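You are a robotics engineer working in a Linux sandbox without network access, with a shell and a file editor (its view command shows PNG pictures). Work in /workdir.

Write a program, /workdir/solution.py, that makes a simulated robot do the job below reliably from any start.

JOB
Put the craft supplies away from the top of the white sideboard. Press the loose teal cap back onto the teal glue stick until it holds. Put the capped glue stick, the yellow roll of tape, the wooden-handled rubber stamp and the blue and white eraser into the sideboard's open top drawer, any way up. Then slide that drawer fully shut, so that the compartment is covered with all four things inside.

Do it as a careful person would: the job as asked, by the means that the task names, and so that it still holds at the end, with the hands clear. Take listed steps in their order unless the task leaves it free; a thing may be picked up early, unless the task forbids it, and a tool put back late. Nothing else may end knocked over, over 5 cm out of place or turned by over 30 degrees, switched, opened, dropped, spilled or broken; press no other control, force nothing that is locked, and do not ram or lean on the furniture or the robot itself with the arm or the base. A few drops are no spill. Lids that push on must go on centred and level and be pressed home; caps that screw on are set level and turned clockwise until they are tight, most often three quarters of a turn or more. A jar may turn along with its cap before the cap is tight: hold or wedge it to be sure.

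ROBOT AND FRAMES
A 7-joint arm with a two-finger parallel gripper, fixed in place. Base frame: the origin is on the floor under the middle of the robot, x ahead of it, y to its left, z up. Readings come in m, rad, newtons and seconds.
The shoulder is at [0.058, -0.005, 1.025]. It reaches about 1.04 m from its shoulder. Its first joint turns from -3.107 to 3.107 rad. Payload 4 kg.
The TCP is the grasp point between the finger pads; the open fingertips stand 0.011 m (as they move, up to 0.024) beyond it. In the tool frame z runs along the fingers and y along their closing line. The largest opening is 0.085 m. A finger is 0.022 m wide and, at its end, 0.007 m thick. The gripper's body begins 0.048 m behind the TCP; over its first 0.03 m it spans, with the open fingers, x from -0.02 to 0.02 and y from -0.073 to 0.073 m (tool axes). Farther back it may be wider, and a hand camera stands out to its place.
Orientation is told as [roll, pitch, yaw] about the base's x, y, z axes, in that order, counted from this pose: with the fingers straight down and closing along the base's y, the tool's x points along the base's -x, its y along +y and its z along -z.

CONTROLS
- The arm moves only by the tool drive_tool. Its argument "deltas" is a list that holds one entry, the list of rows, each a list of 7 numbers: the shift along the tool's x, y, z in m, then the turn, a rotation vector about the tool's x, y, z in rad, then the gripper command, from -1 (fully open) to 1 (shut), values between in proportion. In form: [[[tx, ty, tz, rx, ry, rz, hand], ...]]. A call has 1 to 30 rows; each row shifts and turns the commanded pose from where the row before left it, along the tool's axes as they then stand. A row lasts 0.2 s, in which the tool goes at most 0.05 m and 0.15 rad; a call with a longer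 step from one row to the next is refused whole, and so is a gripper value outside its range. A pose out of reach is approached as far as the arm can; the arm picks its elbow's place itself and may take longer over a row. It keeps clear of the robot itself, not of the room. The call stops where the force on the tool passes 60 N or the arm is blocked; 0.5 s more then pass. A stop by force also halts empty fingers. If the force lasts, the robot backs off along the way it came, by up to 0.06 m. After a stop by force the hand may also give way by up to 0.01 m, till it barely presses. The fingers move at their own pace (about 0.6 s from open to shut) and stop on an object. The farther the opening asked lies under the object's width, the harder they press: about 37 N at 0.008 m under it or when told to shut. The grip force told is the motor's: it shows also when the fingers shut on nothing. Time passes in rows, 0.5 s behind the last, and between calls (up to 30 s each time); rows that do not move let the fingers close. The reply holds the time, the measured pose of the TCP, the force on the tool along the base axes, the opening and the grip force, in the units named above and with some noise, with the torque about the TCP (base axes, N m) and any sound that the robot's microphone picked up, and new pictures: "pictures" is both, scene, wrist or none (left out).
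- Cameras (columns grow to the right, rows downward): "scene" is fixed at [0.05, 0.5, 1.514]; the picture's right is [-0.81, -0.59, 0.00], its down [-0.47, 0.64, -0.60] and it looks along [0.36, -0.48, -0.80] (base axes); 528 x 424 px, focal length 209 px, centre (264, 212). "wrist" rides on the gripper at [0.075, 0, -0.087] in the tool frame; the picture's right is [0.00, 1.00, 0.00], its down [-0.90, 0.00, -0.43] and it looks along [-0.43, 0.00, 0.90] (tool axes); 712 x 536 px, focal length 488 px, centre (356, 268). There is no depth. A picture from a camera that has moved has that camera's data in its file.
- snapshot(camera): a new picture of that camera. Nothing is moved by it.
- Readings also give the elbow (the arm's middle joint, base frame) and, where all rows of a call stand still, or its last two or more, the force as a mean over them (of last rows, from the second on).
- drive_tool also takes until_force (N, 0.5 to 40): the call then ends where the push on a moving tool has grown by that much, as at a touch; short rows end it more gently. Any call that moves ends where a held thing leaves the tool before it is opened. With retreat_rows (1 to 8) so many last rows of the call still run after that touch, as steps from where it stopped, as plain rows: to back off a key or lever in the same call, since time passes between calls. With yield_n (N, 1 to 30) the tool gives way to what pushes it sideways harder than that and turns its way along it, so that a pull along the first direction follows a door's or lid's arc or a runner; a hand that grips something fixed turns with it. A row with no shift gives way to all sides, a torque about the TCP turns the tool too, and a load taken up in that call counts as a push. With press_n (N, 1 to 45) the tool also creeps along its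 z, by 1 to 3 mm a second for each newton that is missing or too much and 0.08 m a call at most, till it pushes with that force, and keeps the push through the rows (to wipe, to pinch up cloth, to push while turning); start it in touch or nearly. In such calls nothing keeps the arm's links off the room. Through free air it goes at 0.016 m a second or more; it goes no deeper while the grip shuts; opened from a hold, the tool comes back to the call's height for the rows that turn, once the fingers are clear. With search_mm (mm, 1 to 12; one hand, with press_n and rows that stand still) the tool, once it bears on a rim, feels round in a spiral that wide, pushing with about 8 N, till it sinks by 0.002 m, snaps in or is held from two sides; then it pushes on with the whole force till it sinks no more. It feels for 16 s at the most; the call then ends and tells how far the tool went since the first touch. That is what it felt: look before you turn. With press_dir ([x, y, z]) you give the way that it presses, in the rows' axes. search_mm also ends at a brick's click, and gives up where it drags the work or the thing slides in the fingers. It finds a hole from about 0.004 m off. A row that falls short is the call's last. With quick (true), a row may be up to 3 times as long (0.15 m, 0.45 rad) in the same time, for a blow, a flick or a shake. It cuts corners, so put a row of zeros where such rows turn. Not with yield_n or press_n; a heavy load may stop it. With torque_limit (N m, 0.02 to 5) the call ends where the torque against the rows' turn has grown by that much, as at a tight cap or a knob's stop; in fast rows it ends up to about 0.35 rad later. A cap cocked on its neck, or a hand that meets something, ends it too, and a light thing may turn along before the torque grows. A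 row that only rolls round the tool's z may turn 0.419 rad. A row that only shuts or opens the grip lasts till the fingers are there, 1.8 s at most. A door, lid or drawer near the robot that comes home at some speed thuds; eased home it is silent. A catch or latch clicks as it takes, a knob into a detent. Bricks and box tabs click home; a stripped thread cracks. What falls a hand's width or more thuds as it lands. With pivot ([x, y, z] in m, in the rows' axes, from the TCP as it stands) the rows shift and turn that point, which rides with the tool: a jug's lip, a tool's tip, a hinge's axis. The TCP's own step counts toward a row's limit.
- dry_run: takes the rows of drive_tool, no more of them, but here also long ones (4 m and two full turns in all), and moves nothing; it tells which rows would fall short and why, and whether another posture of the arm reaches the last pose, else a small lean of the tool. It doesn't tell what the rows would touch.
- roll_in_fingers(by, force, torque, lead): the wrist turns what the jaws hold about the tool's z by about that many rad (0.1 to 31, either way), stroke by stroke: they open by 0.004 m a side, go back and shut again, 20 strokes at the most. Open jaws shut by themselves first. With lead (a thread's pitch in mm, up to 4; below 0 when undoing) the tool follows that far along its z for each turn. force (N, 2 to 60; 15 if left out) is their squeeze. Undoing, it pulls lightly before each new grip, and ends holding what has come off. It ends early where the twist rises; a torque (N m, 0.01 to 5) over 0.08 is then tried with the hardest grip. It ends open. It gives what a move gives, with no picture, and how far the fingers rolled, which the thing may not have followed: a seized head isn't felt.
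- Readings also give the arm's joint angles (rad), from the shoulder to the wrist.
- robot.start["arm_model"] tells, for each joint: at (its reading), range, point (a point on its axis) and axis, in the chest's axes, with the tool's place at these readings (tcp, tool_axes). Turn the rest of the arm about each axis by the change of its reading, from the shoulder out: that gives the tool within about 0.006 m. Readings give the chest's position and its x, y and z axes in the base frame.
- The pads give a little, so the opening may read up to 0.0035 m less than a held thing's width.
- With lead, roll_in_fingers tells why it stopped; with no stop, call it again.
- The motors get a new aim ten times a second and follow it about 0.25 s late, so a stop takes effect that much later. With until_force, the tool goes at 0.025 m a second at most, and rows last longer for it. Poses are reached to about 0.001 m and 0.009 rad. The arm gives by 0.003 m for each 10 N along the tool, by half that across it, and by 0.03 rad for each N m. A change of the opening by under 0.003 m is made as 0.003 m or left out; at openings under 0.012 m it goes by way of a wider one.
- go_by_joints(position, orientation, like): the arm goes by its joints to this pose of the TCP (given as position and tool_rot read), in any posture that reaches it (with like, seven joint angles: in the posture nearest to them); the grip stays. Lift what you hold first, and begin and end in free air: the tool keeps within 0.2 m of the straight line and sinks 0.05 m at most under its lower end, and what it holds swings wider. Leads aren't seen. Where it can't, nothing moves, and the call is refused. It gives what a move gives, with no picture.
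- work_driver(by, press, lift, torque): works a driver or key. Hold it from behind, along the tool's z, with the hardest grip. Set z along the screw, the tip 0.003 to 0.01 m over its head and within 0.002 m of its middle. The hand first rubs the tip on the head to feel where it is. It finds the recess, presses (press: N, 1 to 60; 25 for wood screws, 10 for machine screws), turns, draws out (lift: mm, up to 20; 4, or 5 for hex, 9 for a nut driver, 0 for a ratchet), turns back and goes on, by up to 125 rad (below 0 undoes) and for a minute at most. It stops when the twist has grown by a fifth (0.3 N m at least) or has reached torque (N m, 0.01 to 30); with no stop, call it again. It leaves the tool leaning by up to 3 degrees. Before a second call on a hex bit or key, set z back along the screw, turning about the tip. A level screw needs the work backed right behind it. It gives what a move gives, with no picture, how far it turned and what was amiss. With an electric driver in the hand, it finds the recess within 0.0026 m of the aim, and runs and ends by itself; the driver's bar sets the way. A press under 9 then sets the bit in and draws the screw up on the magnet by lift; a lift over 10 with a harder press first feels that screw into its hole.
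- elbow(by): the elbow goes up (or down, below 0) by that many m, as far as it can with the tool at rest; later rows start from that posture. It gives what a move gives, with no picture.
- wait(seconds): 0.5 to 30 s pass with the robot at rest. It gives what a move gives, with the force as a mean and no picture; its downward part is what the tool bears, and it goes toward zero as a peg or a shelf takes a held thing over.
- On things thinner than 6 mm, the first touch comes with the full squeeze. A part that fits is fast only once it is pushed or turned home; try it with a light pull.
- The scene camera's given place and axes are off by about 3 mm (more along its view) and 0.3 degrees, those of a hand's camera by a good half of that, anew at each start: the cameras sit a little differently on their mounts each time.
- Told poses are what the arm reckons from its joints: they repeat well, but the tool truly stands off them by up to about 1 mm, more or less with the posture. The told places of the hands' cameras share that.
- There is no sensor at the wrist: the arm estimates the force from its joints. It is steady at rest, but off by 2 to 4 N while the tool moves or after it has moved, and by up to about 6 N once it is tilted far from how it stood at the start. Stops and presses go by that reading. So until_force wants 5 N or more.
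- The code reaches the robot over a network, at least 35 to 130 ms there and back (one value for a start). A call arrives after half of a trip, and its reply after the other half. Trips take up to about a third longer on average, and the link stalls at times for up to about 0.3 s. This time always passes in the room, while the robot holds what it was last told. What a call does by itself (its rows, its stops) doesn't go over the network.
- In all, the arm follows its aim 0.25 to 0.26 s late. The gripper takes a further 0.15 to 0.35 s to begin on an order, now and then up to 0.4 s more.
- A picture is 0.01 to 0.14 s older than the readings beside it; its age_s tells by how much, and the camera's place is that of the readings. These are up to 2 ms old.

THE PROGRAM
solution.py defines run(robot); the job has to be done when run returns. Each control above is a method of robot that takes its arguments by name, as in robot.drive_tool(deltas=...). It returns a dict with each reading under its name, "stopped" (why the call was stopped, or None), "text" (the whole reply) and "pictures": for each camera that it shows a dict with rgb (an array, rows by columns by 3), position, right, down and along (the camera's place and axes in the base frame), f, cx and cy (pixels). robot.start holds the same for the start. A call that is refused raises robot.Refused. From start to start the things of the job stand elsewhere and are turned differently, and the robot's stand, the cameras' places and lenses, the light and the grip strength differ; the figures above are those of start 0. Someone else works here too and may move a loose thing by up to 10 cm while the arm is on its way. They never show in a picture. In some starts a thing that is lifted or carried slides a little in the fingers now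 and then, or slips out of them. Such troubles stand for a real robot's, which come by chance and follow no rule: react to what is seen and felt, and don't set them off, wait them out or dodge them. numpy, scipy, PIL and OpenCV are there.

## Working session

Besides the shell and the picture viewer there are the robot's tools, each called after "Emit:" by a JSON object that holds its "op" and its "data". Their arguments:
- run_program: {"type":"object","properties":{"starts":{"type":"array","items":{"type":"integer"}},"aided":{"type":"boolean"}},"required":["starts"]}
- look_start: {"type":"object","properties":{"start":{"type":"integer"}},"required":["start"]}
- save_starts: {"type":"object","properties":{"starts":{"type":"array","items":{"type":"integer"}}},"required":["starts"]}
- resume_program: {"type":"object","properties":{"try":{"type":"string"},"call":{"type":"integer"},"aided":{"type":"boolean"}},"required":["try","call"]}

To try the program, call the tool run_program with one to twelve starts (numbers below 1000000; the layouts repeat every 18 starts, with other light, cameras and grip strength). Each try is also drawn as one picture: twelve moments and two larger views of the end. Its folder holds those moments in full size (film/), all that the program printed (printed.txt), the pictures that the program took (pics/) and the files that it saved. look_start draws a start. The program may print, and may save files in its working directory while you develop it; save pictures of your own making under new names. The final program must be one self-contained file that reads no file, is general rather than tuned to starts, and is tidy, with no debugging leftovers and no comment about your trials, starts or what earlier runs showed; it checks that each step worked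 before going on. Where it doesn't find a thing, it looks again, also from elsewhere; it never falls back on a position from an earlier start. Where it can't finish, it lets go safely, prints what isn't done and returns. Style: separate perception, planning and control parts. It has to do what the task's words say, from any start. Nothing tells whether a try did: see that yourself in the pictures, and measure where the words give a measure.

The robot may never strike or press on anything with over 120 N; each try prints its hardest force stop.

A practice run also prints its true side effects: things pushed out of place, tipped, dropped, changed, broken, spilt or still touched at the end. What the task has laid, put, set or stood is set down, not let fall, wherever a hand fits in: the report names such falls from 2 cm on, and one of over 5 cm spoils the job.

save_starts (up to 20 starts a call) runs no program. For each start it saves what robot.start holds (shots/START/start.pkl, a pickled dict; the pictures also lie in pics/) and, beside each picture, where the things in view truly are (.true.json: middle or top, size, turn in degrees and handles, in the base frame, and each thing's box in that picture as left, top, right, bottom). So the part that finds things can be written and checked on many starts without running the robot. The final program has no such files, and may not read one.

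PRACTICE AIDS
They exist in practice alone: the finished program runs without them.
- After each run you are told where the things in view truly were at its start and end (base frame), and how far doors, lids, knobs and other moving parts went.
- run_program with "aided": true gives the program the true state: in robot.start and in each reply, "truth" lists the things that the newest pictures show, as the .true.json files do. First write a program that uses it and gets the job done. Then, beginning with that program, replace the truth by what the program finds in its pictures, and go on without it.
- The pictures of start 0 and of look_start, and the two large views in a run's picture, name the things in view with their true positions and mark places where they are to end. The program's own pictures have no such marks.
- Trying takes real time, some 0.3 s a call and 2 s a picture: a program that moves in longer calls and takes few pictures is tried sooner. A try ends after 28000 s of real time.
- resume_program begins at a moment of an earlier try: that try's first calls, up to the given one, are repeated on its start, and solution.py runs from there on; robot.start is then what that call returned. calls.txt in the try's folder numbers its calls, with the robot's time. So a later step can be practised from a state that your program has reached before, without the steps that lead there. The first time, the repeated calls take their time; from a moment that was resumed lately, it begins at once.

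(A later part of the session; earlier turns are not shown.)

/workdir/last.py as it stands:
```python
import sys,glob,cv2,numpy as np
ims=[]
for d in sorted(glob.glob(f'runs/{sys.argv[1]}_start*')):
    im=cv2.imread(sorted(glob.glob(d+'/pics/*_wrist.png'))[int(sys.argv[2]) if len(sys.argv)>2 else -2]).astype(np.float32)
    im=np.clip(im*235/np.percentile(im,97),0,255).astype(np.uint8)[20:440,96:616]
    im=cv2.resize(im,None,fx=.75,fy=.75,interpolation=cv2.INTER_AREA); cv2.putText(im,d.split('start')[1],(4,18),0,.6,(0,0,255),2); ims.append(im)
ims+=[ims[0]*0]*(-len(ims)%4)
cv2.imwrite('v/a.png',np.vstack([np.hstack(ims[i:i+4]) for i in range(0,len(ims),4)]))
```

Emit:
{"op": "run_program", "data": {"starts": [170,171,172,173,174,175,176,177,178,179,180,181], "aided": false}}

```text
start 170: the program ran to its end; ended at 336 s after 127 calls; force stops 0; side effects: none; picture: runs/051_start170/film.png
truly, at the start (base frame, m): glue stick middle [0.708, 0.09, 0.842], turned -98.0 degrees; washi tape roll middle [0.838, 0.114, 0.807], turned 87.0 degrees; top sideboard drawer inside top [0.58, 0.07, 0.576], turned -90.0 degrees; rubber stamp middle [0.903, -0.07, 0.839], turned 84.0 degrees; eraser middle [0.742, -0.1, 0.806], turned 109.0 degrees; top sideboard drawer middle [0.518, 0.07, 0.628], slid to 0.28 (shut 0.0, open 0.348); glue stick cap middle [0.73, 0.134, 0.812], turned 0.0 degrees
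truly, at the end (base frame, m): top sideboard drawer middle [0.798, 0.07, 0.628], slid to -0.0 (shut 0.0, open 0.348); kitchen scale tare button middle [0.712, 0.369, 0.819], slid to -0.0 (shut 0.0, open 0.002); kitchen scale middle [0.798, 0.424, 0.809], turned -90.0 degrees; measuring jug middle [0.968, 0.214, 0.872], turned -60.0 degrees; art brush middle [0.972, 0.027, 0.924], turned 94.0 degrees
truly, parts that move: top sideboard drawer slides from 0 (shut) to 348 (open) mm: 280 at the start, -0 to 280 on the way, -0 at the end; kitchen scale tare button slides from 0 (shut) to 2 (open) mm: -0 at the start, -0 to -0 on the way, -0 at the end; Advent journal cover turns from 0 (shut) to 175 (open) degrees: -0 at the start, -0 to -0 on the way, -0 at the end; water mister trigger turns from 0 (shut) to 20 (open) degrees: -0 at the start, -0 to -0 on the way, -0 at the end; middle sideboard drawer slides from 0 (shut) to 348 (open) mm: 0 at the start, 0 to 0 on the way, 0 at the end; right sideboard door turns from 0 (shut) to 108 (open) degrees: 0 at the start, 0 to 0 on the way, 0 at the end
Trying again: the eraser has been moved.
Trying again: the eraser slipped out of the fingers.
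All done.

start 171: the program ran to its end; ended at 226 s after 90 calls; force stops 0; side effects: none; picture: runs/051_start171/film.png
truly, at the start (base frame, m): glue stick middle [0.706, 0.202, 0.842], turned 42.0 degrees; washi tape roll middle [0.764, 0.2, 0.807], turned 17.0 degrees; top sideboard drawer inside top [0.58, 0.17, 0.576], turned -90.0 degrees; rubber stamp middle [0.792, 0.043, 0.839], turned 97.0 degrees; eraser middle [0.878, -0.087, 0.806], turned -151.0 degrees; top sideboard drawer middle [0.518, 0.17, 0.628], slid to 0.28 (shut 0.0, open 0.348)
truly, at the end (base frame, m): top sideboard drawer middle [0.798, 0.17, 0.628], slid to -0.0 (shut 0.0, open 0.348); kitchen scale tare button middle [0.666, 0.385, 0.819], slid to -0.0 (shut 0.0, open 0.002); kitchen scale middle [0.752, 0.44, 0.809], turned -90.0 degrees; measuring jug middle [0.921, 0.23, 0.872], turned -60.0 degrees; art brush middle [0.926, 0.043, 0.924], turned 94.0 degrees; water mister middle [0.962, 0.44, 0.912], turned -90.0 degrees; art brush middle [0.937, 0.05, 0.926], turned 98.0 degrees; tall glass middle [0.94, 0.028, 0.875], turned 0.0 degrees; art brush middle [0.954, 0.045, 0.926], turned 50.0 degrees
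truly, parts that move: top sideboard drawer slides from 0 (shut) to 348 (open) mm: 280 at the start, -0 to 280 on the way, -0 at the end; kitchen scale tare button slides from 0 (shut) to 2 (open) mm: -0 at the start, -0 to -0 on the way, -0 at the end; Advent journal cover turns from 0 (shut) to 175 (open) degrees: -0 at the start, -0 to -0 on the way, -0 at the end; middle sideboard drawer slides from 0 (shut) to 348 (open) mm: 0 at the start, 0 to 0 on the way, 0 at the end; right sideboard door turns from 0 (shut) to 108 (open) degrees: 0 at the start, 0 to 0 on the way, 0 at the end
All done.

start 172: the program ran to its end; ended at 245 s after 106 calls; force stops 0; side effects: none; picture: runs/051_start172/film.png
truly, at the start (base frame, m): glue stick middle [0.071, 0.83, 0.842], turned -101.0 degrees; washi tape roll middle [0.067, 0.664, 0.807], turned 62.0 degrees; top sideboard drawer inside top [0.13, 0.58, 0.576], turned 0.0 degrees; rubber stamp middle [0.284, 0.756, 0.839], turned 107.0 degrees; eraser middle [0.243, 0.679, 0.806], turned -40.0 degrees; top sideboard drawer middle [0.13, 0.518, 0.628], slid to 0.28 (shut 0.0, open 0.348)
truly, at the end (base frame, m): top sideboard drawer middle [0.13, 0.798, 0.628], slid to -0.0 (shut 0.0, open 0.348); sponge middle [0.51, 0.728, 0.816]
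truly, parts that move: top sideboard drawer slides from 0 (shut) to 348 (open) mm: 280 at the start, -0 to 280 on the way, -0 at the end; kitchen scale tare button slides from 0 (shut) to 2 (open) mm: -0 at the start, -0 to -0 on the way, -0 at the end; Advent journal cover turns from 0 (shut) to 175 (open) degrees: -0 at the start, -0 to -0 on the way, -0 at the end; right sideboard door turns from 0 (shut) to 108 (open) degrees: 0 at the start, 0 to 0 on the way, 0 at the end
Trying again: the stamp slipped out of the fingers.
All done.

start 173: the program ran to its end; ended at 270 s after 109 calls; force stops 0; side effects: none; picture: runs/051_start173/film.png
truly, at the start (base frame, m): glue stick middle [0.822, 0.006, 0.842], turned -35.0 degrees; washi tape roll middle [0.737, -0.074, 0.807], turned 36.0 degrees; top sideboard drawer inside top [0.58, -0.18, 0.576], turned -90.0 degrees; rubber stamp middle [0.67, -0.364, 0.839], turned 8.0 degrees; eraser middle [0.721, -0.211, 0.806], turned -64.0 degrees; top sideboard drawer middle [0.518, -0.18, 0.628], slid to 0.28 (shut 0.0, open 0.348)
truly, at the end (base frame, m): top sideboard drawer middle [0.798, -0.18, 0.628], slid to -0.0 (shut 0.0, open 0.348); sponge middle [0.728, -0.56, 0.816]; art brush middle [0.972, -0.241, 0.924], turned 94.0 degrees; art brush middle [0.983, -0.234, 0.926], turned 98.0 degrees; tall glass middle [0.986, -0.256, 0.875], turned 0.0 degrees; art brush middle [1.0, -0.239, 0.926], turned 50.0 degrees; art brush middle [1.006, -0.25, 0.926], turned 18.0 degrees
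truly, parts that move: top sideboard drawer slides from 0 (shut) to 348 (open) mm: 280 at the start, -0 to 280 on the way, -0 at the end; kitchen scale tare button slides from 0 (shut) to 2 (open) mm: -0 at the start, -0 to -0 on the way, -0 at the end; Advent journal cover turns from 0 (shut) to 175 (open) degrees: -0 at the start, -0 to -0 on the way, -0 at the end; book press crank turns from 0 (shut) to 2520 (open) degrees: 0.1 at the start, 0.1 to 0.1 on the way, 0.1 at the end; book press platen slides from 0 (shut) to 56 (open) mm: 0 at the start, 0 to 0 on the way, 0 at the end; middle sideboard drawer slides from 0 (shut) to 348 (open) mm: 0 at the start, 0 to 0 on the way, 0 at the end
Trying again: the tape slipped out of the fingers.
All done.

start 174: the program ran to its end; ended at 247 s after 108 calls; force stops 0; side effects: none; picture: runs/051_start174/film.png
truly, at the start (base frame, m): glue stick middle [0.26, -0.658, 0.842], turned 30.0 degrees; washi tape roll middle [0.465, -0.471, 0.807], turned -179.0 degrees; top sideboard drawer inside top [0.282, -0.537, 0.576], turned -135.0 degrees; rubber stamp middle [0.479, -0.632, 0.839], turned 44.0 degrees; eraser middle [0.211, -0.857, 0.806], turned 123.0 degrees; top sideboard drawer middle [0.239, -0.494, 0.628], slid to 0.28 (shut 0.0, open 0.348)
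truly, at the end (base frame, m): top sideboard drawer middle [0.437, -0.692, 0.628], slid to -0.0 (shut 0.0, open 0.348); kitchen scale middle [0.651, -0.524, 0.809], turned -135.0 degrees; sponge middle [0.119, -0.911, 0.816]; measuring jug middle [0.623, -0.793, 0.872], turned -105.0 degrees
truly, parts that move: top sideboard drawer slides from 0 (shut) to 348 (open) mm: 280 at the start, -0 to 280 on the way, -0 at the end; kitchen scale tare button slides from 0 (shut) to 2 (open) mm: -0 at the start, -0 to -0 on the way, -0 at the end; book press crank turns from 0 (shut) to 2520 (open) degrees: 0.1 at the start, 0.1 to 0.1 on the way, 0.1 at the end; Advent journal cover turns from 0 (shut) to 175 (open) degrees: -0 at the start, -0 to -0 on the way, -0 at the end; middle sideboard drawer slides from 0 (shut) to 348 (open) mm: 0 at the start, 0 to 0 on the way, 0 at the end; book press platen slides from 0 (shut) to 56 (open) mm: 0 at the start, 0 to 0 on the way, 0 at the end; right sideboard door turns from 0 (shut) to 108 (open) degrees: 0 at the start, 0 to 0 on the way, 0 at the end; left sideboard door turns from 0 (shut) to 108 (open) degrees: 0 at the start, 0 to 0 on the way, 0 at the end
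Trying again: the fingers did not close on the eraser as they should.
All done.

start 175: the program ran to its end; ended at 245 s after 92 calls; force stops 0; side effects: none; picture: runs/051_start175/film.png
truly, at the start (base frame, m): glue stick middle [0.62, 0.428, 0.842], turned -42.0 degrees; washi tape roll middle [0.76, 0.264, 0.807], turned -24.0 degrees; top sideboard drawer inside top [0.502, 0.318, 0.576], turned -45.0 degrees; rubber stamp middle [0.73, 0.373, 0.839], turned 143.0 degrees; eraser middle [0.839, 0.301, 0.806], turned -31.0 degrees; top sideboard drawer middle [0.458, 0.274, 0.628], slid to 0.28 (shut 0.0, open 0.348); kitchen scale tare button middle [0.547, 0.46, 0.819], slid to -0.0 (shut 0.0, open 0.002); kitchen scale middle [0.569, 0.56, 0.809], turned -45.0 degrees
truly, at the end (base frame, m): top sideboard drawer middle [0.657, 0.472, 0.628], slid to -0.0 (shut 0.0, open 0.348); sponge middle [0.875, 0.154, 0.816]; kitchen scale middle [0.569, 0.56, 0.809], turned -45.0 degrees; measuring jug middle [0.838, 0.531, 0.872], turned -15.0 degrees; tall glass middle [0.993, 0.401, 0.875], turned 45.0 degrees; Advent journal cover middle [1.039, 0.287, 0.819], turned to -0.0 degrees (shut 0.0, open 175.0); Advent journal middle [1.038, 0.289, 0.81], turned -45.0 degrees
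truly, parts that move: top sideboard drawer slides from 0 (shut) to 348 (open) mm: 280 at the start, -0 to 280 on the way, -0 at the end; kitchen scale tare button slides from 0 (shut) to 2 (open) mm: -0 at the start, -0 to -0 on the way, -0 at the end; book press crank turns from 0 (shut) to 2520 (open) degrees: 0.1 at the start, 0.1 to 0.1 on the way, 0.1 at the end; book press platen slides from 0 (shut) to 56 (open) mm: 0 at the start, 0 to 0 on the way, 0 at the end; Advent journal cover turns from 0 (shut) to 175 (open) degrees: -0 at the start, -0 to -0 on the way, -0 at the end; middle sideboard drawer slides from 0 (shut) to 348 (open) mm: 0 at the start, 0 to 0 on the way, 0 at the end; right sideboard door turns from 0 (shut) to 108 (open) degrees: 0 at the start, 0 to 0 on the way, 0 at the end; left sideboard door turns from 0 (shut) to 108 (open) degrees: 0 at the start, 0 to 0 on the way, 0 at the end
All done.

start 176: the program ran to its end; ended at 240 s after 90 calls; force stops 0; side effects: none; picture: runs/051_start176/film.png
truly, at the start (base frame, m): glue stick middle [0.695, 0.17, 0.842], turned -30.0 degrees; washi tape roll middle [0.694, 0.237, 0.807], turned 23.0 degrees; top sideboard drawer inside top [0.58, 0.27, 0.576], turned -90.0 degrees; rubber stamp middle [0.83, 0.116, 0.839], turned 83.0 degrees; eraser middle [0.774, -0.009, 0.806], turned 75.0 degrees; top sideboard drawer middle [0.518, 0.27, 0.628], slid to 0.28 (shut 0.0, open 0.348)
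truly, at the end (base frame, m): top sideboard drawer middle [0.798, 0.27, 0.628], slid to -0.0 (shut 0.0, open 0.348); kitchen scale tare button middle [0.712, 0.357, 0.819], slid to -0.0 (shut 0.0, open 0.002); kitchen scale middle [0.798, 0.412, 0.809], turned -90.0 degrees; measuring jug middle [0.968, 0.201, 0.872], turned -60.0 degrees; sponge middle [0.728, -0.11, 0.816]
truly, parts that move: top sideboard drawer slides from 0 (shut) to 348 (open) mm: 280 at the start, -0 to 280 on the way, -0 at the end; kitchen scale tare button slides from 0 (shut) to 2 (open) mm: -0 at the start, -0 to -0 on the way, -0 at the end; book press crank turns from 0 (shut) to 2520 (open) degrees: 0.1 at the start, 0.1 to 0.1 on the way, 0.1 at the end; water mister trigger turns from 0 (shut) to 20 (open) degrees: -0 at the start, -0 to -0 on the way, -0 at the end; book press platen slides from 0 (shut) to 56 (open) mm: 0 at the start, 0 to 0 on the way, 0 at the end; Advent journal cover turns from 0 (shut) to 175 (open) degrees: -0 at the start, -0 to -0 on the way, -0 at the end; middle sideboard drawer slides from 0 (shut) to 348 (open) mm: 0 at the start, 0 to 0 on the way, 0 at the end; left sideboard door turns from 0 (shut) to 108 (open) degrees: 0 at the start, 0 to 0 on the way, 0 at the end
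All done.

start 177: the program ran to its end; ended at 371 s after 154 calls; force stops 0; side effects: none; picture: runs/051_start177/film.png
truly, at the start (base frame, m): glue stick middle [0.271, -0.683, 0.842], turned -91.0 degrees; washi tape roll middle [0.334, -0.608, 0.807], turned 70.0 degrees; top sideboard drawer inside top [0.32, -0.53, 0.576], turned -180.0 degrees; rubber stamp middle [0.151, -0.741, 0.839], turned -55.0 degrees; eraser middle [0.035, -0.85, 0.806], turned -26.0 degrees; top sideboard drawer middle [0.32, -0.468, 0.628], slid to 0.28 (shut 0.0, open 0.348); sponge middle [-0.06, -0.678, 0.816]
truly, at the end (base frame, m): top sideboard drawer middle [0.32, -0.748, 0.628], slid to -0.0 (shut 0.0, open 0.348); kitchen scale tare button middle [0.413, -0.662, 0.819], slid to -0.0 (shut 0.0, open 0.002); kitchen scale middle [0.468, -0.748, 0.809], turned -180.0 degrees
truly, parts that move: top sideboard drawer slides from 0 (shut) to 348 (open) mm: 280 at the start, -0 to 280 on the way, -0 at the end; kitchen scale tare button slides from 0 (shut) to 2 (open) mm: -0 at the start, -0 to -0 on the way, -0 at the end; book press crank turns from 0 (shut) to 2520 (open) degrees: 0.1 at the start, 0.1 to 0.1 on the way, 0.1 at the end; book press platen slides from 0 (shut) to 56 (open) mm: 0 at the start, 0 to 0 on the way, 0 at the end; Advent journal cover turns from 0 (shut) to 175 (open) degrees: -0 at the start, -0 to -0 on the way, -0 at the end; right sideboard door turns from 0 (shut) to 108 (open) degrees: 0 at the start, 0 to 0 on the way, 0 at the end; left sideboard door turns from 0 (shut) to 108 (open) degrees: 0 at the start, 0 to 0 on the way, 0 at the end
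Trying again: the cap slipped out of the fingers.
Trying again: the tape slipped out of the fingers.
All done.

start 178: the program ran to its end; ended at 238 s after 90 calls; force stops 0; side effects: none; picture: runs/051_start178/film.png
truly, at the start (base frame, m): glue stick middle [0.807, 0.119, 0.842], turned 118.0 degrees; washi tape roll middle [0.784, 0.202, 0.807], turned -48.0 degrees; top sideboard drawer inside top [0.58, 0.07, 0.576], turned -90.0 degrees; rubber stamp middle [0.672, 0.019, 0.839], turned 180.0 degrees; eraser middle [0.808, -0.076, 0.806], turned -132.0 degrees; top sideboard drawer middle [0.518, 0.07, 0.628], slid to 0.28 (shut 0.0, open 0.348); glue stick cap middle [0.786, 0.05, 0.812], turned 0.0 degrees
truly, at the end (base frame, m): top sideboard drawer middle [0.798, 0.07, 0.628], slid to -0.0 (shut 0.0, open 0.348); kitchen scale tare button middle [0.768, 0.285, 0.819], slid to -0.0 (shut 0.0, open 0.002); kitchen scale middle [0.854, 0.34, 0.809], turned -90.0 degrees
truly, parts that move: top sideboard drawer slides from 0 (shut) to 348 (open) mm: 280 at the start, -0 to 280 on the way, -0 at the end; kitchen scale tare button slides from 0 (shut) to 2 (open) mm: -0 at the start, -0 to -0 on the way, -0 at the end; Advent journal cover turns from 0 (shut) to 175 (open) degrees: -0 at the start, -0 to -0 on the way, -0 at the end; middle sideboard drawer slides from 0 (shut) to 348 (open) mm: 0 at the start, 0 to 0 on the way, 0 at the end; book press platen slides from 0 (shut) to 56 (open) mm: 0 at the start, 0 to 0 on the way, 0 at the end
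All done.

start 179: the program ran to its end; ended at 270 s after 112 calls; force stops 0; side effects: none; picture: runs/051_start179/film.png
truly, at the start (base frame, m): glue stick middle [0.203, -0.696, 0.842], turned -122.0 degrees; washi tape roll middle [0.279, -0.775, 0.807], turned -92.0 degrees; top sideboard drawer inside top [0.27, -0.58, 0.576], turned 180.0 degrees; rubber stamp middle [0.099, -0.679, 0.839], turned 92.0 degrees; top sideboard drawer middle [0.27, -0.518, 0.628], slid to 0.28 (shut 0.0, open 0.348)
truly, at the end (base frame, m): top sideboard drawer middle [0.27, -0.798, 0.628], slid to -0.0 (shut 0.0, open 0.348); kitchen scale tare button middle [0.377, -0.712, 0.819], slid to -0.0 (shut 0.0, open 0.002); kitchen scale middle [0.432, -0.798, 0.809], turned 180.0 degrees; measuring jug middle [0.221, -0.968, 0.872], turned -150.0 degrees
truly, parts that move: top sideboard drawer slides from 0 (shut) to 348 (open) mm: 280 at the start, -0 to 280.1 on the way, -0 at the end; kitchen scale tare button slides from 0 (shut) to 2 (open) mm: -0 at the start, -0 to -0 on the way, -0 at the end; book press crank turns from 0 (shut) to 2520 (open) degrees: 0.1 at the start, 0.1 to 0.1 on the way, 0.1 at the end; book press platen slides from 0 (shut) to 56 (open) mm: 0 at the start, 0 to 0 on the way, 0 at the end; Advent journal cover turns from 0 (shut) to 175 (open) degrees: -0 at the start, -0 to -0 on the way, -0 at the end; left sideboard door turns from 0 (shut) to 108 (open) degrees: 0 at the start, 0 to 0 on the way, 0 at the end
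Trying again: the stamp slipped out of the fingers.
All done.

start 180: the program ran to its end; ended at 253 s after 93 calls; force stops 0; side effects: none; picture: runs/051_start180/film.png
truly, at the start (base frame, m): glue stick middle [0.823, 0.212, 0.842], turned 88.0 degrees; washi tape roll middle [0.767, 0.284, 0.807], turned -105.0 degrees; top sideboard drawer inside top [0.58, 0.27, 0.576], turned -90.0 degrees; rubber stamp middle [0.798, 0.094, 0.839], turned 67.0 degrees; eraser middle [0.921, -0.029, 0.806], turned 137.0 degrees; top sideboard drawer middle [0.518, 0.27, 0.628], slid to 0.28 (shut 0.0, open 0.348)
truly, at the end (base frame, m): top sideboard drawer middle [0.798, 0.27, 0.628], slid to -0.0 (shut 0.0, open 0.348); kitchen scale tare button middle [0.712, 0.442, 0.819], slid to -0.0 (shut 0.0, open 0.002); kitchen scale middle [0.798, 0.497, 0.809], turned -90.0 degrees; measuring jug middle [0.968, 0.287, 0.872], turned -60.0 degrees
truly, parts that move: top sideboard drawer slides from 0 (shut) to 348 (open) mm: 280 at the start, -0 to 280 on the way, -0 at the end; kitchen scale tare button slides from 0 (shut) to 2 (open) mm: -0 at the start, -0 to -0 on the way, -0 at the end; book press crank turns from 0 (shut) to 2520 (open) degrees: 0.1 at the start, 0.1 to 0.1 on the way, 0.1 at the end; Advent journal cover turns from 0 (shut) to 175 (open) degrees: -0 at the start, -0 to -0 on the way, -0 at the end; middle sideboard drawer slides from 0 (shut) to 348 (open) mm: 0 at the start, 0 to 0 on the way, 0 at the end; right sideboard door turns from 0 (shut) to 108 (open) degrees: 0 at the start, 0 to 0 on the way, 0 at the end; left sideboard door turns from 0 (shut) to 108 (open) degrees: 0 at the start, 0 to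 0 on the way, 0 at the end
All done.

start 181: the program ran to its end; ended at 274 s after 99 calls; force stops 0; side effects: none; picture: runs/051_start181/film.png
truly, at the start (base frame, m): glue stick middle [0.349, 0.629, 0.842], turned -129.0 degrees; top sideboard drawer inside top [0.219, 0.601, 0.576], turned -45.0 degrees; rubber stamp middle [0.475, 0.604, 0.839], turned -125.0 degrees; top sideboard drawer middle [0.176, 0.557, 0.628], slid to 0.28 (shut 0.0, open 0.348)
truly, at the end (base frame, m): top sideboard drawer middle [0.374, 0.755, 0.628], slid to -0.0 (shut 0.0, open 0.348); sponge middle [0.593, 0.437, 0.816]; kitchen scale middle [0.253, 0.876, 0.809], turned -45.0 degrees; measuring jug middle [0.521, 0.848, 0.872], turned -15.0 degrees; tall glass middle [0.677, 0.718, 0.875], turned 45.0 degrees
truly, parts that move: top sideboard drawer slides from 0 (shut) to 348 (open) mm: 280 at the start, -0 to 280 on the way, -0 at the end; kitchen scale tare button slides from 0 (shut) to 2 (open) mm: -0 at the start, -0 to -0 on the way, -0 at the end; Advent journal cover turns from 0 (shut) to 175 (open) degrees: -0 at the start, -0 to -0 on the way, -0 at the end; book press crank turns from 0 (shut) to 2520 (open) degrees: 0.1 at the start, 0.1 to 0.1 on the way, 0.1 at the end; middle sideboard drawer slides from 0 (shut) to 348 (open) mm: 0 at the start, 0 to 0 on the way, 0 at the end; left sideboard door turns from 0 (shut) to 108 (open) degrees: 0 at the start, 0 to 0 on the way, 0 at the end; book press platen slides from 0 (shut) to 56 (open) mm: 0 at the start, 0 to 0 on the way, 0 at the end
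All done.
```

```bash
cd /workdir && python last.py 051
```

```text
(no output)
```

View /workdir/v/a.png

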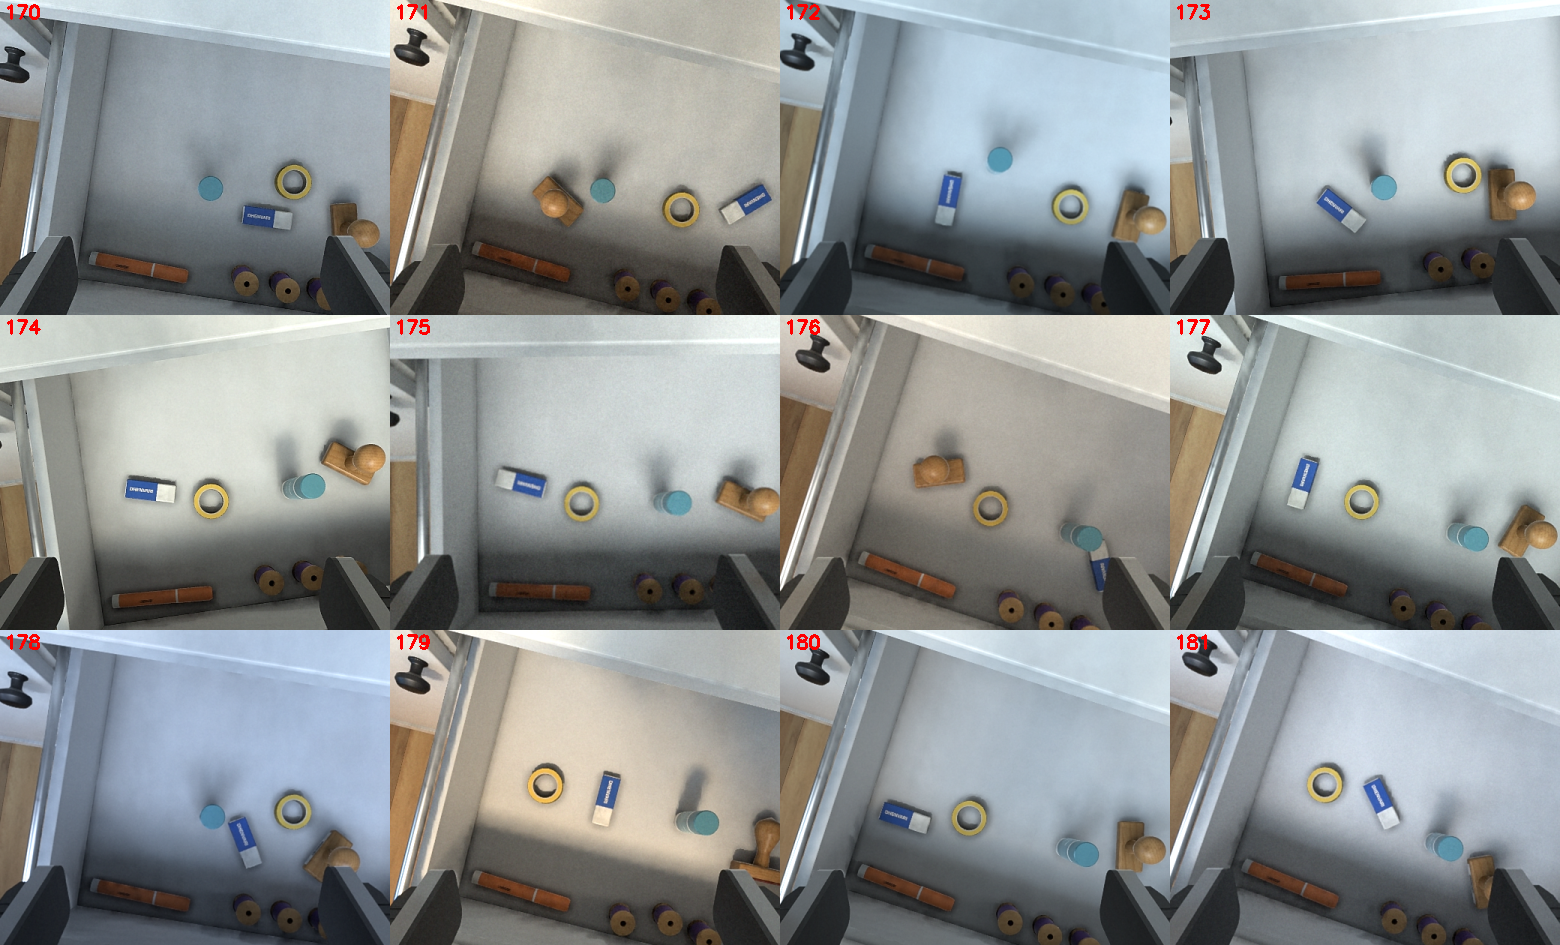

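```bash
cd /workdir && python last.py 051 -1 && python -c "
import cv2; im=cv2.imread('v/a.png'); cv2.imwrite('v/a.png',cv2.resize(im,None,fx=.8,fy=.8,interpolation=cv2.INTER_AREA))"
```

```text
(no output)
```

View /workdir/v/a.png

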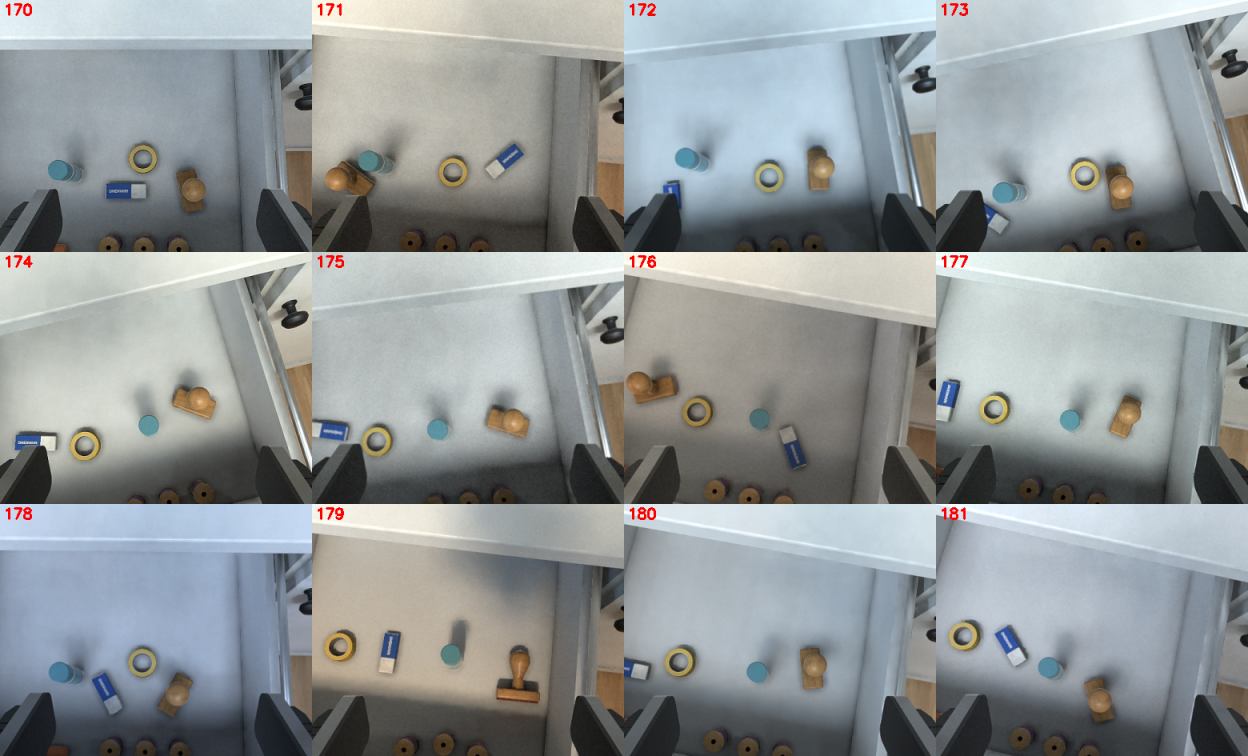

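Emit:
{"op": "run_program", "data": {"starts": [182,183,184,185,186,187,188,189,190,195,197,199], "aided": false}}

```text
start 182: the program ran to its end; ended at 234 s after 90 calls; force stops 0; side effects: none; picture: runs/052_start182/film.png
truly, at the start (base frame, m): glue stick middle [0.686, 0.237, 0.842], turned -101.0 degrees; washi tape roll middle [0.897, 0.041, 0.807], turned -6.0 degrees; top sideboard drawer inside top [0.58, 0.27, 0.576], turned -90.0 degrees; rubber stamp middle [0.81, -0.151, 0.839], turned 100.0 degrees; eraser middle [0.722, 0.092, 0.806], turned 46.0 degrees; top sideboard drawer middle [0.518, 0.27, 0.628], slid to 0.28 (shut 0.0, open 0.348); glue stick cap middle [0.73, 0.157, 0.812], turned 0.0 degrees
truly, at the end (base frame, m): top sideboard drawer middle [0.798, 0.27, 0.628], slid to -0.0 (shut 0.0, open 0.348); kitchen scale tare button middle [0.712, 0.392, 0.819], slid to -0.0 (shut 0.0, open 0.002); kitchen scale middle [0.798, 0.447, 0.809], turned -90.0 degrees; measuring jug middle [0.968, 0.237, 0.872], turned -60.0 degrees; sponge middle [0.728, -0.11, 0.816]
truly, parts that move: top sideboard drawer slides from 0 (shut) to 348 (open) mm: 280 at the start, -0 to 280 on the way, -0 at the end; kitchen scale tare button slides from 0 (shut) to 2 (open) mm: -0 at the start, -0 to -0 on the way, -0 at the end; book press crank turns from 0 (shut) to 2520 (open) degrees: 0.1 at the start, 0.1 to 0.1 on the way, 0.1 at the end; book press platen slides from 0 (shut) to 56 (open) mm: 0 at the start, 0 to 0 on the way, 0 at the end; Advent journal cover turns from 0 (shut) to 175 (open) degrees: -0 at the start, -0 to -0 on the way, -0 at the end; middle sideboard drawer slides from 0 (shut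) to 348 (open) mm: 0 at the start, 0 to 0 on the way, 0 at the end
All done.

start 183: the program ran to its end; ended at 237 s after 90 calls; force stops 0; side effects: none; picture: runs/052_start183/film.png
truly, at the start (base frame, m): glue stick middle [0.63, 0.351, 0.842], turned -23.0 degrees; washi tape roll middle [0.77, 0.376, 0.807], turned -82.0 degrees; top sideboard drawer inside top [0.53, 0.42, 0.576], turned -90.0 degrees; rubber stamp middle [0.694, 0.161, 0.839], turned -135.0 degrees; eraser middle [0.893, 0.21, 0.806], turned 80.0 degrees; top sideboard drawer middle [0.468, 0.42, 0.628], slid to 0.28 (shut 0.0, open 0.348)
truly, at the end (base frame, m): top sideboard drawer middle [0.748, 0.42, 0.628], slid to -0.0 (shut 0.0, open 0.348); kitchen scale tare button middle [0.691, 0.635, 0.819], slid to -0.0 (shut 0.0, open 0.002); kitchen scale middle [0.777, 0.69, 0.809], turned -90.0 degrees; sponge middle [0.678, 0.04, 0.816]
truly, parts that move: top sideboard drawer slides from 0 (shut) to 348 (open) mm: 280 at the start, -0 to 280 on the way, -0 at the end; kitchen scale tare button slides from 0 (shut) to 2 (open) mm: -0 at the start, -0 to -0 on the way, -0 at the end; Advent journal cover turns from 0 (shut) to 175 (open) degrees: -0 at the start, -0 to -0 on the way, -0 at the end; middle sideboard drawer slides from 0 (shut) to 348 (open) mm: 0 at the start, 0 to 0 on the way, 0 at the end; left sideboard door turns from 0 (shut) to 108 (open) degrees: 0 at the start, 0 to 0 on the way, 0 at the end
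All done.

start 184: the program ran to its end; ended at 218 s after 93 calls; force stops 0; side effects: none; picture: runs/052_start184/film.png
truly, at the start (base frame, m): glue stick middle [0.769, -0.139, 0.842], turned -13.0 degrees; washi tape roll middle [0.676, -0.243, 0.807], turned 78.0 degrees; top sideboard drawer inside top [0.601, -0.148, 0.576], turned -135.0 degrees; rubber stamp middle [0.583, -0.355, 0.839], turned -110.0 degrees; eraser middle [0.611, -0.536, 0.806], turned 173.0 degrees; top sideboard drawer middle [0.557, -0.105, 0.628], slid to 0.28 (shut 0.0, open 0.348)
truly, at the end (base frame, m): top sideboard drawer middle [0.756, -0.303, 0.628], slid to -0.0 (shut 0.0, open 0.348); kitchen scale middle [0.976, -0.141, 0.809], turned -135.0 degrees; sponge middle [0.437, -0.522, 0.816]; measuring jug middle [0.948, -0.41, 0.872], turned -105.0 degrees
truly, parts that move: top sideboard drawer slides from 0 (shut) to 348 (open) mm: 280 at the start, -0 to 280 on the way, -0 at the end; kitchen scale tare button slides from 0 (shut) to 2 (open) mm: -0 at the start, -0 to -0 on the way, -0 at the end; Advent journal cover turns from 0 (shut) to 175 (open) degrees: -0 at the start, -0 to -0 on the way, -0 at the end; right sideboard door turns from 0 (shut) to 108 (open) degrees: 0 at the start, 0 to 0 on the way, 0 at the end
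Trying again: the stamp slipped out of the fingers.
All done.

start 185: the program ran to its end; ended at 265 s after 95 calls; force stops 0; side effects: none; picture: runs/052_start185/film.png
truly, at the start (base frame, m): glue stick middle [0.382, 0.624, 0.842], turned 138.0 degrees; washi tape roll middle [0.434, 0.604, 0.807], turned -31.0 degrees; top sideboard drawer inside top [0.219, 0.53, 0.576], turned -45.0 degrees; rubber stamp middle [0.477, 0.472, 0.839], turned -92.0 degrees; eraser middle [0.436, 0.682, 0.806], turned -56.0 degrees; top sideboard drawer middle [0.176, 0.487, 0.628], slid to 0.28 (shut 0.0, open 0.348)
truly, at the end (base frame, m): top sideboard drawer middle [0.374, 0.685, 0.628], slid to -0.0 (shut 0.0, open 0.348); kitchen scale tare button middle [0.211, 0.725, 0.819], slid to -0.0 (shut 0.0, open 0.002); kitchen scale middle [0.233, 0.825, 0.809], turned -45.0 degrees; measuring jug middle [0.501, 0.797, 0.872], turned -15.0 degrees; sponge middle [0.593, 0.366, 0.816]; art brush middle [0.637, 0.667, 0.924], turned 139.0 degrees
truly, parts that move: top sideboard drawer slides from 0 (shut) to 348 (open) mm: 280 at the start, -0 to 280 on the way, -0 at the end; kitchen scale tare button slides from 0 (shut) to 2 (open) mm: -0 at the start, -0 to -0 on the way, -0 at the end; Advent journal cover turns from 0 (shut) to 175 (open) degrees: -0 at the start, -0 to -0 on the way, -0 at the end; middle sideboard drawer slides from 0 (shut) to 348 (open) mm: 0 at the start, 0 to 0 on the way, 0 at the end; left sideboard door turns from 0 (shut) to 108 (open) degrees: 0 at the start, 0 to 0 on the way, 0 at the end
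All done.

start 186: the program ran to its end; ended at 310 s after 113 calls; force stops 0; side effects: none; picture: runs/052_start186/film.png
truly, at the start (base frame, m): glue stick middle [0.401, 0.614, 0.842], turned 151.0 degrees; rubber stamp middle [0.581, 0.494, 0.839], turned -38.0 degrees; eraser middle [0.689, 0.29, 0.806], turned 13.0 degrees; top sideboard drawer middle [0.176, 0.487, 0.628], slid to 0.28 (shut 0.0, open 0.348); sponge middle [0.593, 0.366, 0.816]
truly, at the end (base frame, m): top sideboard drawer middle [0.374, 0.685, 0.628], slid to 0.0 (shut 0.0, open 0.348); kitchen scale tare button middle [0.254, 0.682, 0.819], slid to -0.0 (shut 0.0, open 0.002); kitchen scale middle [0.276, 0.782, 0.809], turned -45.0 degrees; measuring jug middle [0.545, 0.754, 0.872], turned -15.0 degrees; sponge middle [0.593, 0.366, 0.816]
truly, parts that move: top sideboard drawer slides from 0 (shut) to 348 (open) mm: 280 at the start, -0 to 280 on the way, 0 at the end; kitchen scale tare button slides from 0 (shut) to 2 (open) mm: -0 at the start, -0 to -0 on the way, -0 at the end; Advent journal cover turns from 0 (shut) to 175 (open) degrees: -0 at the start, -0 to -0 on the way, -0 at the end; book press crank turns from 0 (shut) to 2520 (open) degrees: 0.1 at the start, 0.1 to 0.1 on the way, 0.1 at the end; book press platen slides from 0 (shut) to 56 (open) mm: 0 at the start, 0 to 0 on the way, 0 at the end; middle sideboard drawer slides from 0 (shut) to 348 (open) mm: 0 at the start, 0 to 0 on the way, 0 at the end; right sideboard door turns from 0 (shut) to 108 (open) degrees: 0 at the start, 0 to 0 on the way, 0 at the end
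Trying again: the fingers did not close on the tape as they should.
All done.

start 187: the program ran to its end; ended at 212 s after 90 calls; force stops 0; side effects: none; picture: runs/052_start187/film.png
truly, at the start (base frame, m): glue stick middle [0.443, 0.526, 0.842], turned 44.0 degrees; washi tape roll middle [0.53, 0.638, 0.807], turned 44.0 degrees; top sideboard drawer inside top [0.431, 0.388, 0.576], turned -45.0 degrees; rubber stamp middle [0.841, 0.319, 0.839], turned 99.0 degrees; eraser middle [0.563, 0.373, 0.806], turned 60.0 degrees; top sideboard drawer middle [0.388, 0.345, 0.628], slid to 0.28 (shut 0.0, open 0.348)
truly, at the end (base frame, m): top sideboard drawer middle [0.586, 0.543, 0.628], slid to -0.0 (shut 0.0, open 0.348); kitchen scale middle [0.436, 0.776, 0.809], turned -45.0 degrees
truly, parts that move: top sideboard drawer slides from 0 (shut) to 348 (open) mm: 280 at the start, -0 to 280 on the way, -0 at the end; kitchen scale tare button slides from 0 (shut) to 2 (open) mm: -0 at the start, -0 to -0 on the way, -0 at the end; Advent journal cover turns from 0 (shut) to 175 (open) degrees: -0 at the start, -0 to -0 on the way, -0 at the end; middle sideboard drawer slides from 0 (shut) to 348 (open) mm: 0 at the start, 0 to 0 on the way, 0 at the end; right sideboard door turns from 0 (shut) to 108 (open) degrees: 0 at the start, 0 to 0 on the way, 0 at the end
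All done.

start 188: the program ran to its end; ended at 246 s after 90 calls; force stops 0; side effects: none; picture: runs/052_start188/film.png
truly, at the start (base frame, m): glue stick middle [0.708, 0.09, 0.842], turned -98.0 degrees; washi tape roll middle [0.838, 0.114, 0.807], turned 87.0 degrees; top sideboard drawer inside top [0.58, 0.07, 0.576], turned -90.0 degrees; rubber stamp middle [0.903, -0.07, 0.839], turned 84.0 degrees; eraser middle [0.742, -0.1, 0.806], turned 109.0 degrees; top sideboard drawer middle [0.518, 0.07, 0.628], slid to 0.28 (shut 0.0, open 0.348)
truly, at the end (base frame, m): top sideboard drawer middle [0.798, 0.07, 0.628], slid to -0.0 (shut 0.0, open 0.348); kitchen scale tare button middle [0.712, 0.369, 0.819], slid to -0.0 (shut 0.0, open 0.002); kitchen scale middle [0.798, 0.424, 0.809], turned -90.0 degrees; measuring jug middle [0.968, 0.214, 0.872], turned -60.0 degrees; art brush middle [0.972, 0.027, 0.924], turned 94.0 degrees
truly, parts that move: top sideboard drawer slides from 0 (shut) to 348 (open) mm: 280 at the start, -0 to 280 on the way, -0 at the end; kitchen scale tare button slides from 0 (shut) to 2 (open) mm: -0 at the start, -0 to -0 on the way, -0 at the end; Advent journal cover turns from 0 (shut) to 175 (open) degrees: -0 at the start, -0 to -0 on the way, -0 at the end; middle sideboard drawer slides from 0 (shut) to 348 (open) mm: 0 at the start, 0 to 0 on the way, 0 at the end; left sideboard door turns from 0 (shut) to 108 (open) degrees: 0 at the start, 0 to 0 on the way, 0 at the end
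All done.

start 189: the program ran to its end; ended at 249 s after 94 calls; force stops 0; side effects: none; picture: runs/052_start189/film.png
truly, at the start (base frame, m): glue stick middle [0.706, 0.202, 0.842], turned 42.0 degrees; washi tape roll middle [0.764, 0.2, 0.807], turned 17.0 degrees; top sideboard drawer inside top [0.58, 0.17, 0.576], turned -90.0 degrees; rubber stamp middle [0.792, 0.043, 0.839], turned 97.0 degrees; eraser middle [0.878, -0.087, 0.806], turned -151.0 degrees; top sideboard drawer middle [0.518, 0.17, 0.628], slid to 0.28 (shut 0.0, open 0.348)
truly, at the end (base frame, m): top sideboard drawer middle [0.798, 0.17, 0.628], slid to -0.0 (shut 0.0, open 0.348); kitchen scale tare button middle [0.666, 0.385, 0.819], slid to -0.0 (shut 0.0, open 0.002); kitchen scale middle [0.752, 0.44, 0.809], turned -90.0 degrees; measuring jug middle [0.921, 0.23, 0.872], turned -60.0 degrees; water mister middle [0.962, 0.44, 0.912], turned -90.0 degrees; tall glass middle [0.94, 0.028, 0.875], turned 0.0 degrees
truly, parts that move: top sideboard drawer slides from 0 (shut) to 348 (open) mm: 280 at the start, -0 to 280 on the way, -0 at the end; kitchen scale tare button slides from 0 (shut) to 2 (open) mm: -0 at the start, -0 to -0 on the way, -0 at the end; book press crank turns from 0 (shut) to 2520 (open) degrees: 0.1 at the start, 0.1 to 0.1 on the way, 0.1 at the end; Advent journal cover turns from 0 (shut) to 175 (open) degrees: -0 at the start, -0 to -0 on the way, -0 at the end; middle sideboard drawer slides from 0 (shut) to 348 (open) mm: 0 at the start, 0 to 0 on the way, 0 at the end
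All done.

start 190: the program ran to its end; ended at 221 s after 88 calls; force stops 0; side effects: none; picture: runs/052_start190/film.png
truly, at the start (base frame, m): glue stick middle [0.071, 0.83, 0.842], turned -101.0 degrees; washi tape roll middle [0.067, 0.664, 0.807], turned 62.0 degrees; top sideboard drawer inside top [0.13, 0.58, 0.576], turned 0.0 degrees; rubber stamp middle [0.284, 0.756, 0.839], turned 107.0 degrees; eraser middle [0.243, 0.679, 0.806], turned -40.0 degrees; top sideboard drawer middle [0.13, 0.518, 0.628], slid to 0.28 (shut 0.0, open 0.348)
truly, at the end (base frame, m): top sideboard drawer middle [0.13, 0.798, 0.628], slid to -0.0 (shut 0.0, open 0.348); sponge middle [0.51, 0.728, 0.816]; art brush middle [0.196, 0.973, 0.924], turned -176.0 degrees; art brush middle [0.189, 0.983, 0.926], turned -172.0 degrees; tall glass middle [0.211, 0.986, 0.875], turned 90.0 degrees; art brush middle [0.194, 1.0, 0.926], turned 140.0 degrees; art brush middle [0.204, 1.006, 0.926], turned 108.0 degrees
truly, parts that move: top sideboard drawer slides from 0 (shut) to 348 (open) mm: 280 at the start, -0 to 280 on the way, -0 at the end; kitchen scale tare button slides from 0 (shut) to 2 (open) mm: -0 at the start, -0 to -0 on the way, -0 at the end; Advent journal cover turns from 0 (shut) to 175 (open) degrees: -0 at the start, -0 to -0 on the way, -0 at the end; middle sideboard drawer slides from 0 (shut) to 348 (open) mm: 0 at the start, 0 to 0 on the way, 0 at the end; right sideboard door turns from 0 (shut) to 108 (open) degrees: 0 at the start, 0 to 0 on the way, 0 at the end
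All done.

start 195: the program ran to its end; ended at 466 s after 220 calls; force stops 0; side effects: none; picture: runs/052_start195/film.png
truly, at the start (base frame, m): glue stick middle [0.271, -0.683, 0.842], turned -91.0 degrees; washi tape roll middle [0.334, -0.608, 0.807], turned 69.0 degrees; rubber stamp middle [0.151, -0.741, 0.839], turned -55.0 degrees; eraser middle [0.035, -0.85, 0.806], turned -26.0 degrees; top sideboard drawer middle [0.32, -0.468, 0.628], slid to 0.28 (shut 0.0, open 0.348)
truly, at the end (base frame, m): top sideboard drawer middle [0.32, -0.468, 0.628], slid to 0.28 (shut 0.0, open 0.348); book press crank middle [0.739, -0.778, 1.028], turned to 0.1 degrees (shut 0.0, open 2520.0); book press platen middle [0.758, -0.778, 0.894], slid to 0.0 (shut 0.0, open 0.056); book press middle [0.758, -0.778, 0.886], turned 180.0 degrees; kitchen scale middle [0.468, -0.748, 0.809], turned 180.0 degrees
truly, parts that move: top sideboard drawer slides from 0 (shut) to 348 (open) mm: 280 at the start, 280 to 280 on the way, 280 at the end; kitchen scale tare button slides from 0 (shut) to 2 (open) mm: -0 at the start, -0 to -0 on the way, -0 at the end; book press crank turns from 0 (shut) to 2520 (open) degrees: 0.1 at the start, 0.1 to 0.1 on the way, 0.1 at the end; book press platen slides from 0 (shut) to 56 (open) mm: 0 at the start, 0 to 0 on the way, 0 at the end; Advent journal cover turns from 0 (shut) to 175 (open) degrees: -0 at the start, -0 to -0 on the way, -0 at the end
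Trying again: the stamp slipped out of the fingers.
Trying again: the stamp is not where it was.
Trying again: the stamp is not where it was.
Trying again: the stamp is not where it was.
Trying again: the stamp is not where it was.
Trying again: the stamp is not where it was.
Trying again: the stamp is not where it was.
Giving up: the stamp is not where it was.
Not done: the stamp is not in the drawer; the eraser is not in the drawer; the drawer is not shut.

start 197: the program ran to its end; ended at 313 s after 127 calls; force stops 0; side effects: none; picture: runs/052_start197/film.png
truly, at the start (base frame, m): glue stick middle [0.203, -0.696, 0.842], turned -122.0 degrees; top sideboard drawer inside top [0.27, -0.58, 0.576], turned -180.0 degrees; rubber stamp middle [0.099, -0.679, 0.839], turned 92.0 degrees; top sideboard drawer middle [0.27, -0.518, 0.628], slid to 0.28 (shut 0.0, open 0.348)
truly, at the end (base frame, m): top sideboard drawer middle [0.27, -0.798, 0.628], slid to -0.0 (shut 0.0, open 0.348); kitchen scale tare button middle [0.377, -0.712, 0.819], slid to -0.0 (shut 0.0, open 0.002); kitchen scale middle [0.432, -0.798, 0.809], turned -180.0 degrees; measuring jug middle [0.221, -0.968, 0.872], turned -150.0 degrees
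truly, parts that move: top sideboard drawer slides from 0 (shut) to 348 (open) mm: 280 at the start, -0 to 280 on the way, -0 at the end; kitchen scale tare button slides from 0 (shut) to 2 (open) mm: -0 at the start, -0 to -0 on the way, -0 at the end; book press crank turns from 0 (shut) to 2520 (open) degrees: 0.1 at the start, 0.1 to 0.1 on the way, 0.1 at the end; book press platen slides from 0 (shut) to 56 (open) mm: 0 at the start, 0 to 0 on the way, 0 at the end; Advent journal cover turns from 0 (shut) to 175 (open) degrees: -0 at the start, -0 to -0 on the way, -0 at the end; middle sideboard drawer slides from 0 (shut) to 348 (open) mm: 0 at the start, 0 to 0 on the way, 0 at the end; left sideboard door turns from 0 (shut) to 108 (open) degrees: 0 at the start, 0 to 0 on the way, 0 at the end
Trying again: the fingers did not close on the eraser as they should.
All done.

start 199: the program ran to its end; ended at 437 s after 167 calls; force stops 0; side effects: none; picture: runs/052_start199/film.png
truly, at the start (base frame, m): glue stick middle [0.349, 0.629, 0.842], turned -129.0 degrees; washi tape roll middle [0.436, 0.687, 0.807], turned -28.0 degrees; top sideboard drawer inside top [0.219, 0.601, 0.576], turned -45.0 degrees; rubber stamp middle [0.475, 0.604, 0.839], turned -125.0 degrees; eraser middle [0.599, 0.667, 0.806], turned -18.0 degrees; top sideboard drawer middle [0.176, 0.557, 0.628], slid to 0.28 (shut 0.0, open 0.348)
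truly, at the end (base frame, m): glue stick middle [0.291, 0.715, 0.842], turned -143.0 degrees; washi tape roll middle [0.439, 0.684, 0.807], turned -27.0 degrees; rubber stamp middle [0.475, 0.604, 0.839], turned -125.0 degrees; eraser middle [0.599, 0.667, 0.806], turned -18.0 degrees; top sideboard drawer middle [0.176, 0.557, 0.628], slid to 0.28 (shut 0.0, open 0.348); glue stick cap middle [0.438, 0.683, 0.823], turned 163.0 degrees; measuring jug middle [0.521, 0.848, 0.872], turned -15.0 degrees; tall glass middle [0.677, 0.718, 0.875], turned 45.0 degrees; kitchen scale middle [0.253, 0.876, 0.809], turned -45.0 degrees; sponge middle [0.593, 0.437, 0.816]; water mister middle [0.401, 1.025, 0.912], turned -45.0 degrees; Advent journal cover middle [0.756, 0.57, 0.819], turned to -0.0 degrees (shut 0.0, open 175.0); Advent journal middle [0.755, 0.572, 0.81], turned -45.0 degrees; desk lamp plug middle [0.847, 0.691, 0.93], turned -45.0 degrees
truly, parts that move: top sideboard drawer slides from 0 (shut) to 348 (open) mm: 280 at the start, 280 to 280 on the way, 280 at the end; kitchen scale tare button slides from 0 (shut) to 2 (open) mm: -0 at the start, -0 to -0 on the way, -0 at the end; Advent journal cover turns from 0 (shut) to 175 (open) degrees: -0 at the start, -0 to -0 on the way, -0 at the end; book press platen slides from 0 (shut) to 56 (open) mm: 0 at the start, 0 to 0 on the way, 0 at the end; middle sideboard drawer slides from 0 (shut) to 348 (open) mm: 0 at the start, 0 to 0 on the way, 0 at the end
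Trying again: the cap slipped out of the fingers.
Trying again: the tape is not where it was.
Trying again: the fingers did not close on the cap as they should.
Trying again: the cap is out of reach.
Trying again: the tape is not where it was.
Trying again: the cap is hemmed in.
Trying again: the tape is not where it was.
Giving up: the tape is not where it was.
Not done: the cap is not on the glue stick; the glue stick is not in the drawer; the tape is not in the drawer; the stamp is not in the drawer; the eraser is not in the drawer; the drawer is not shut.
```

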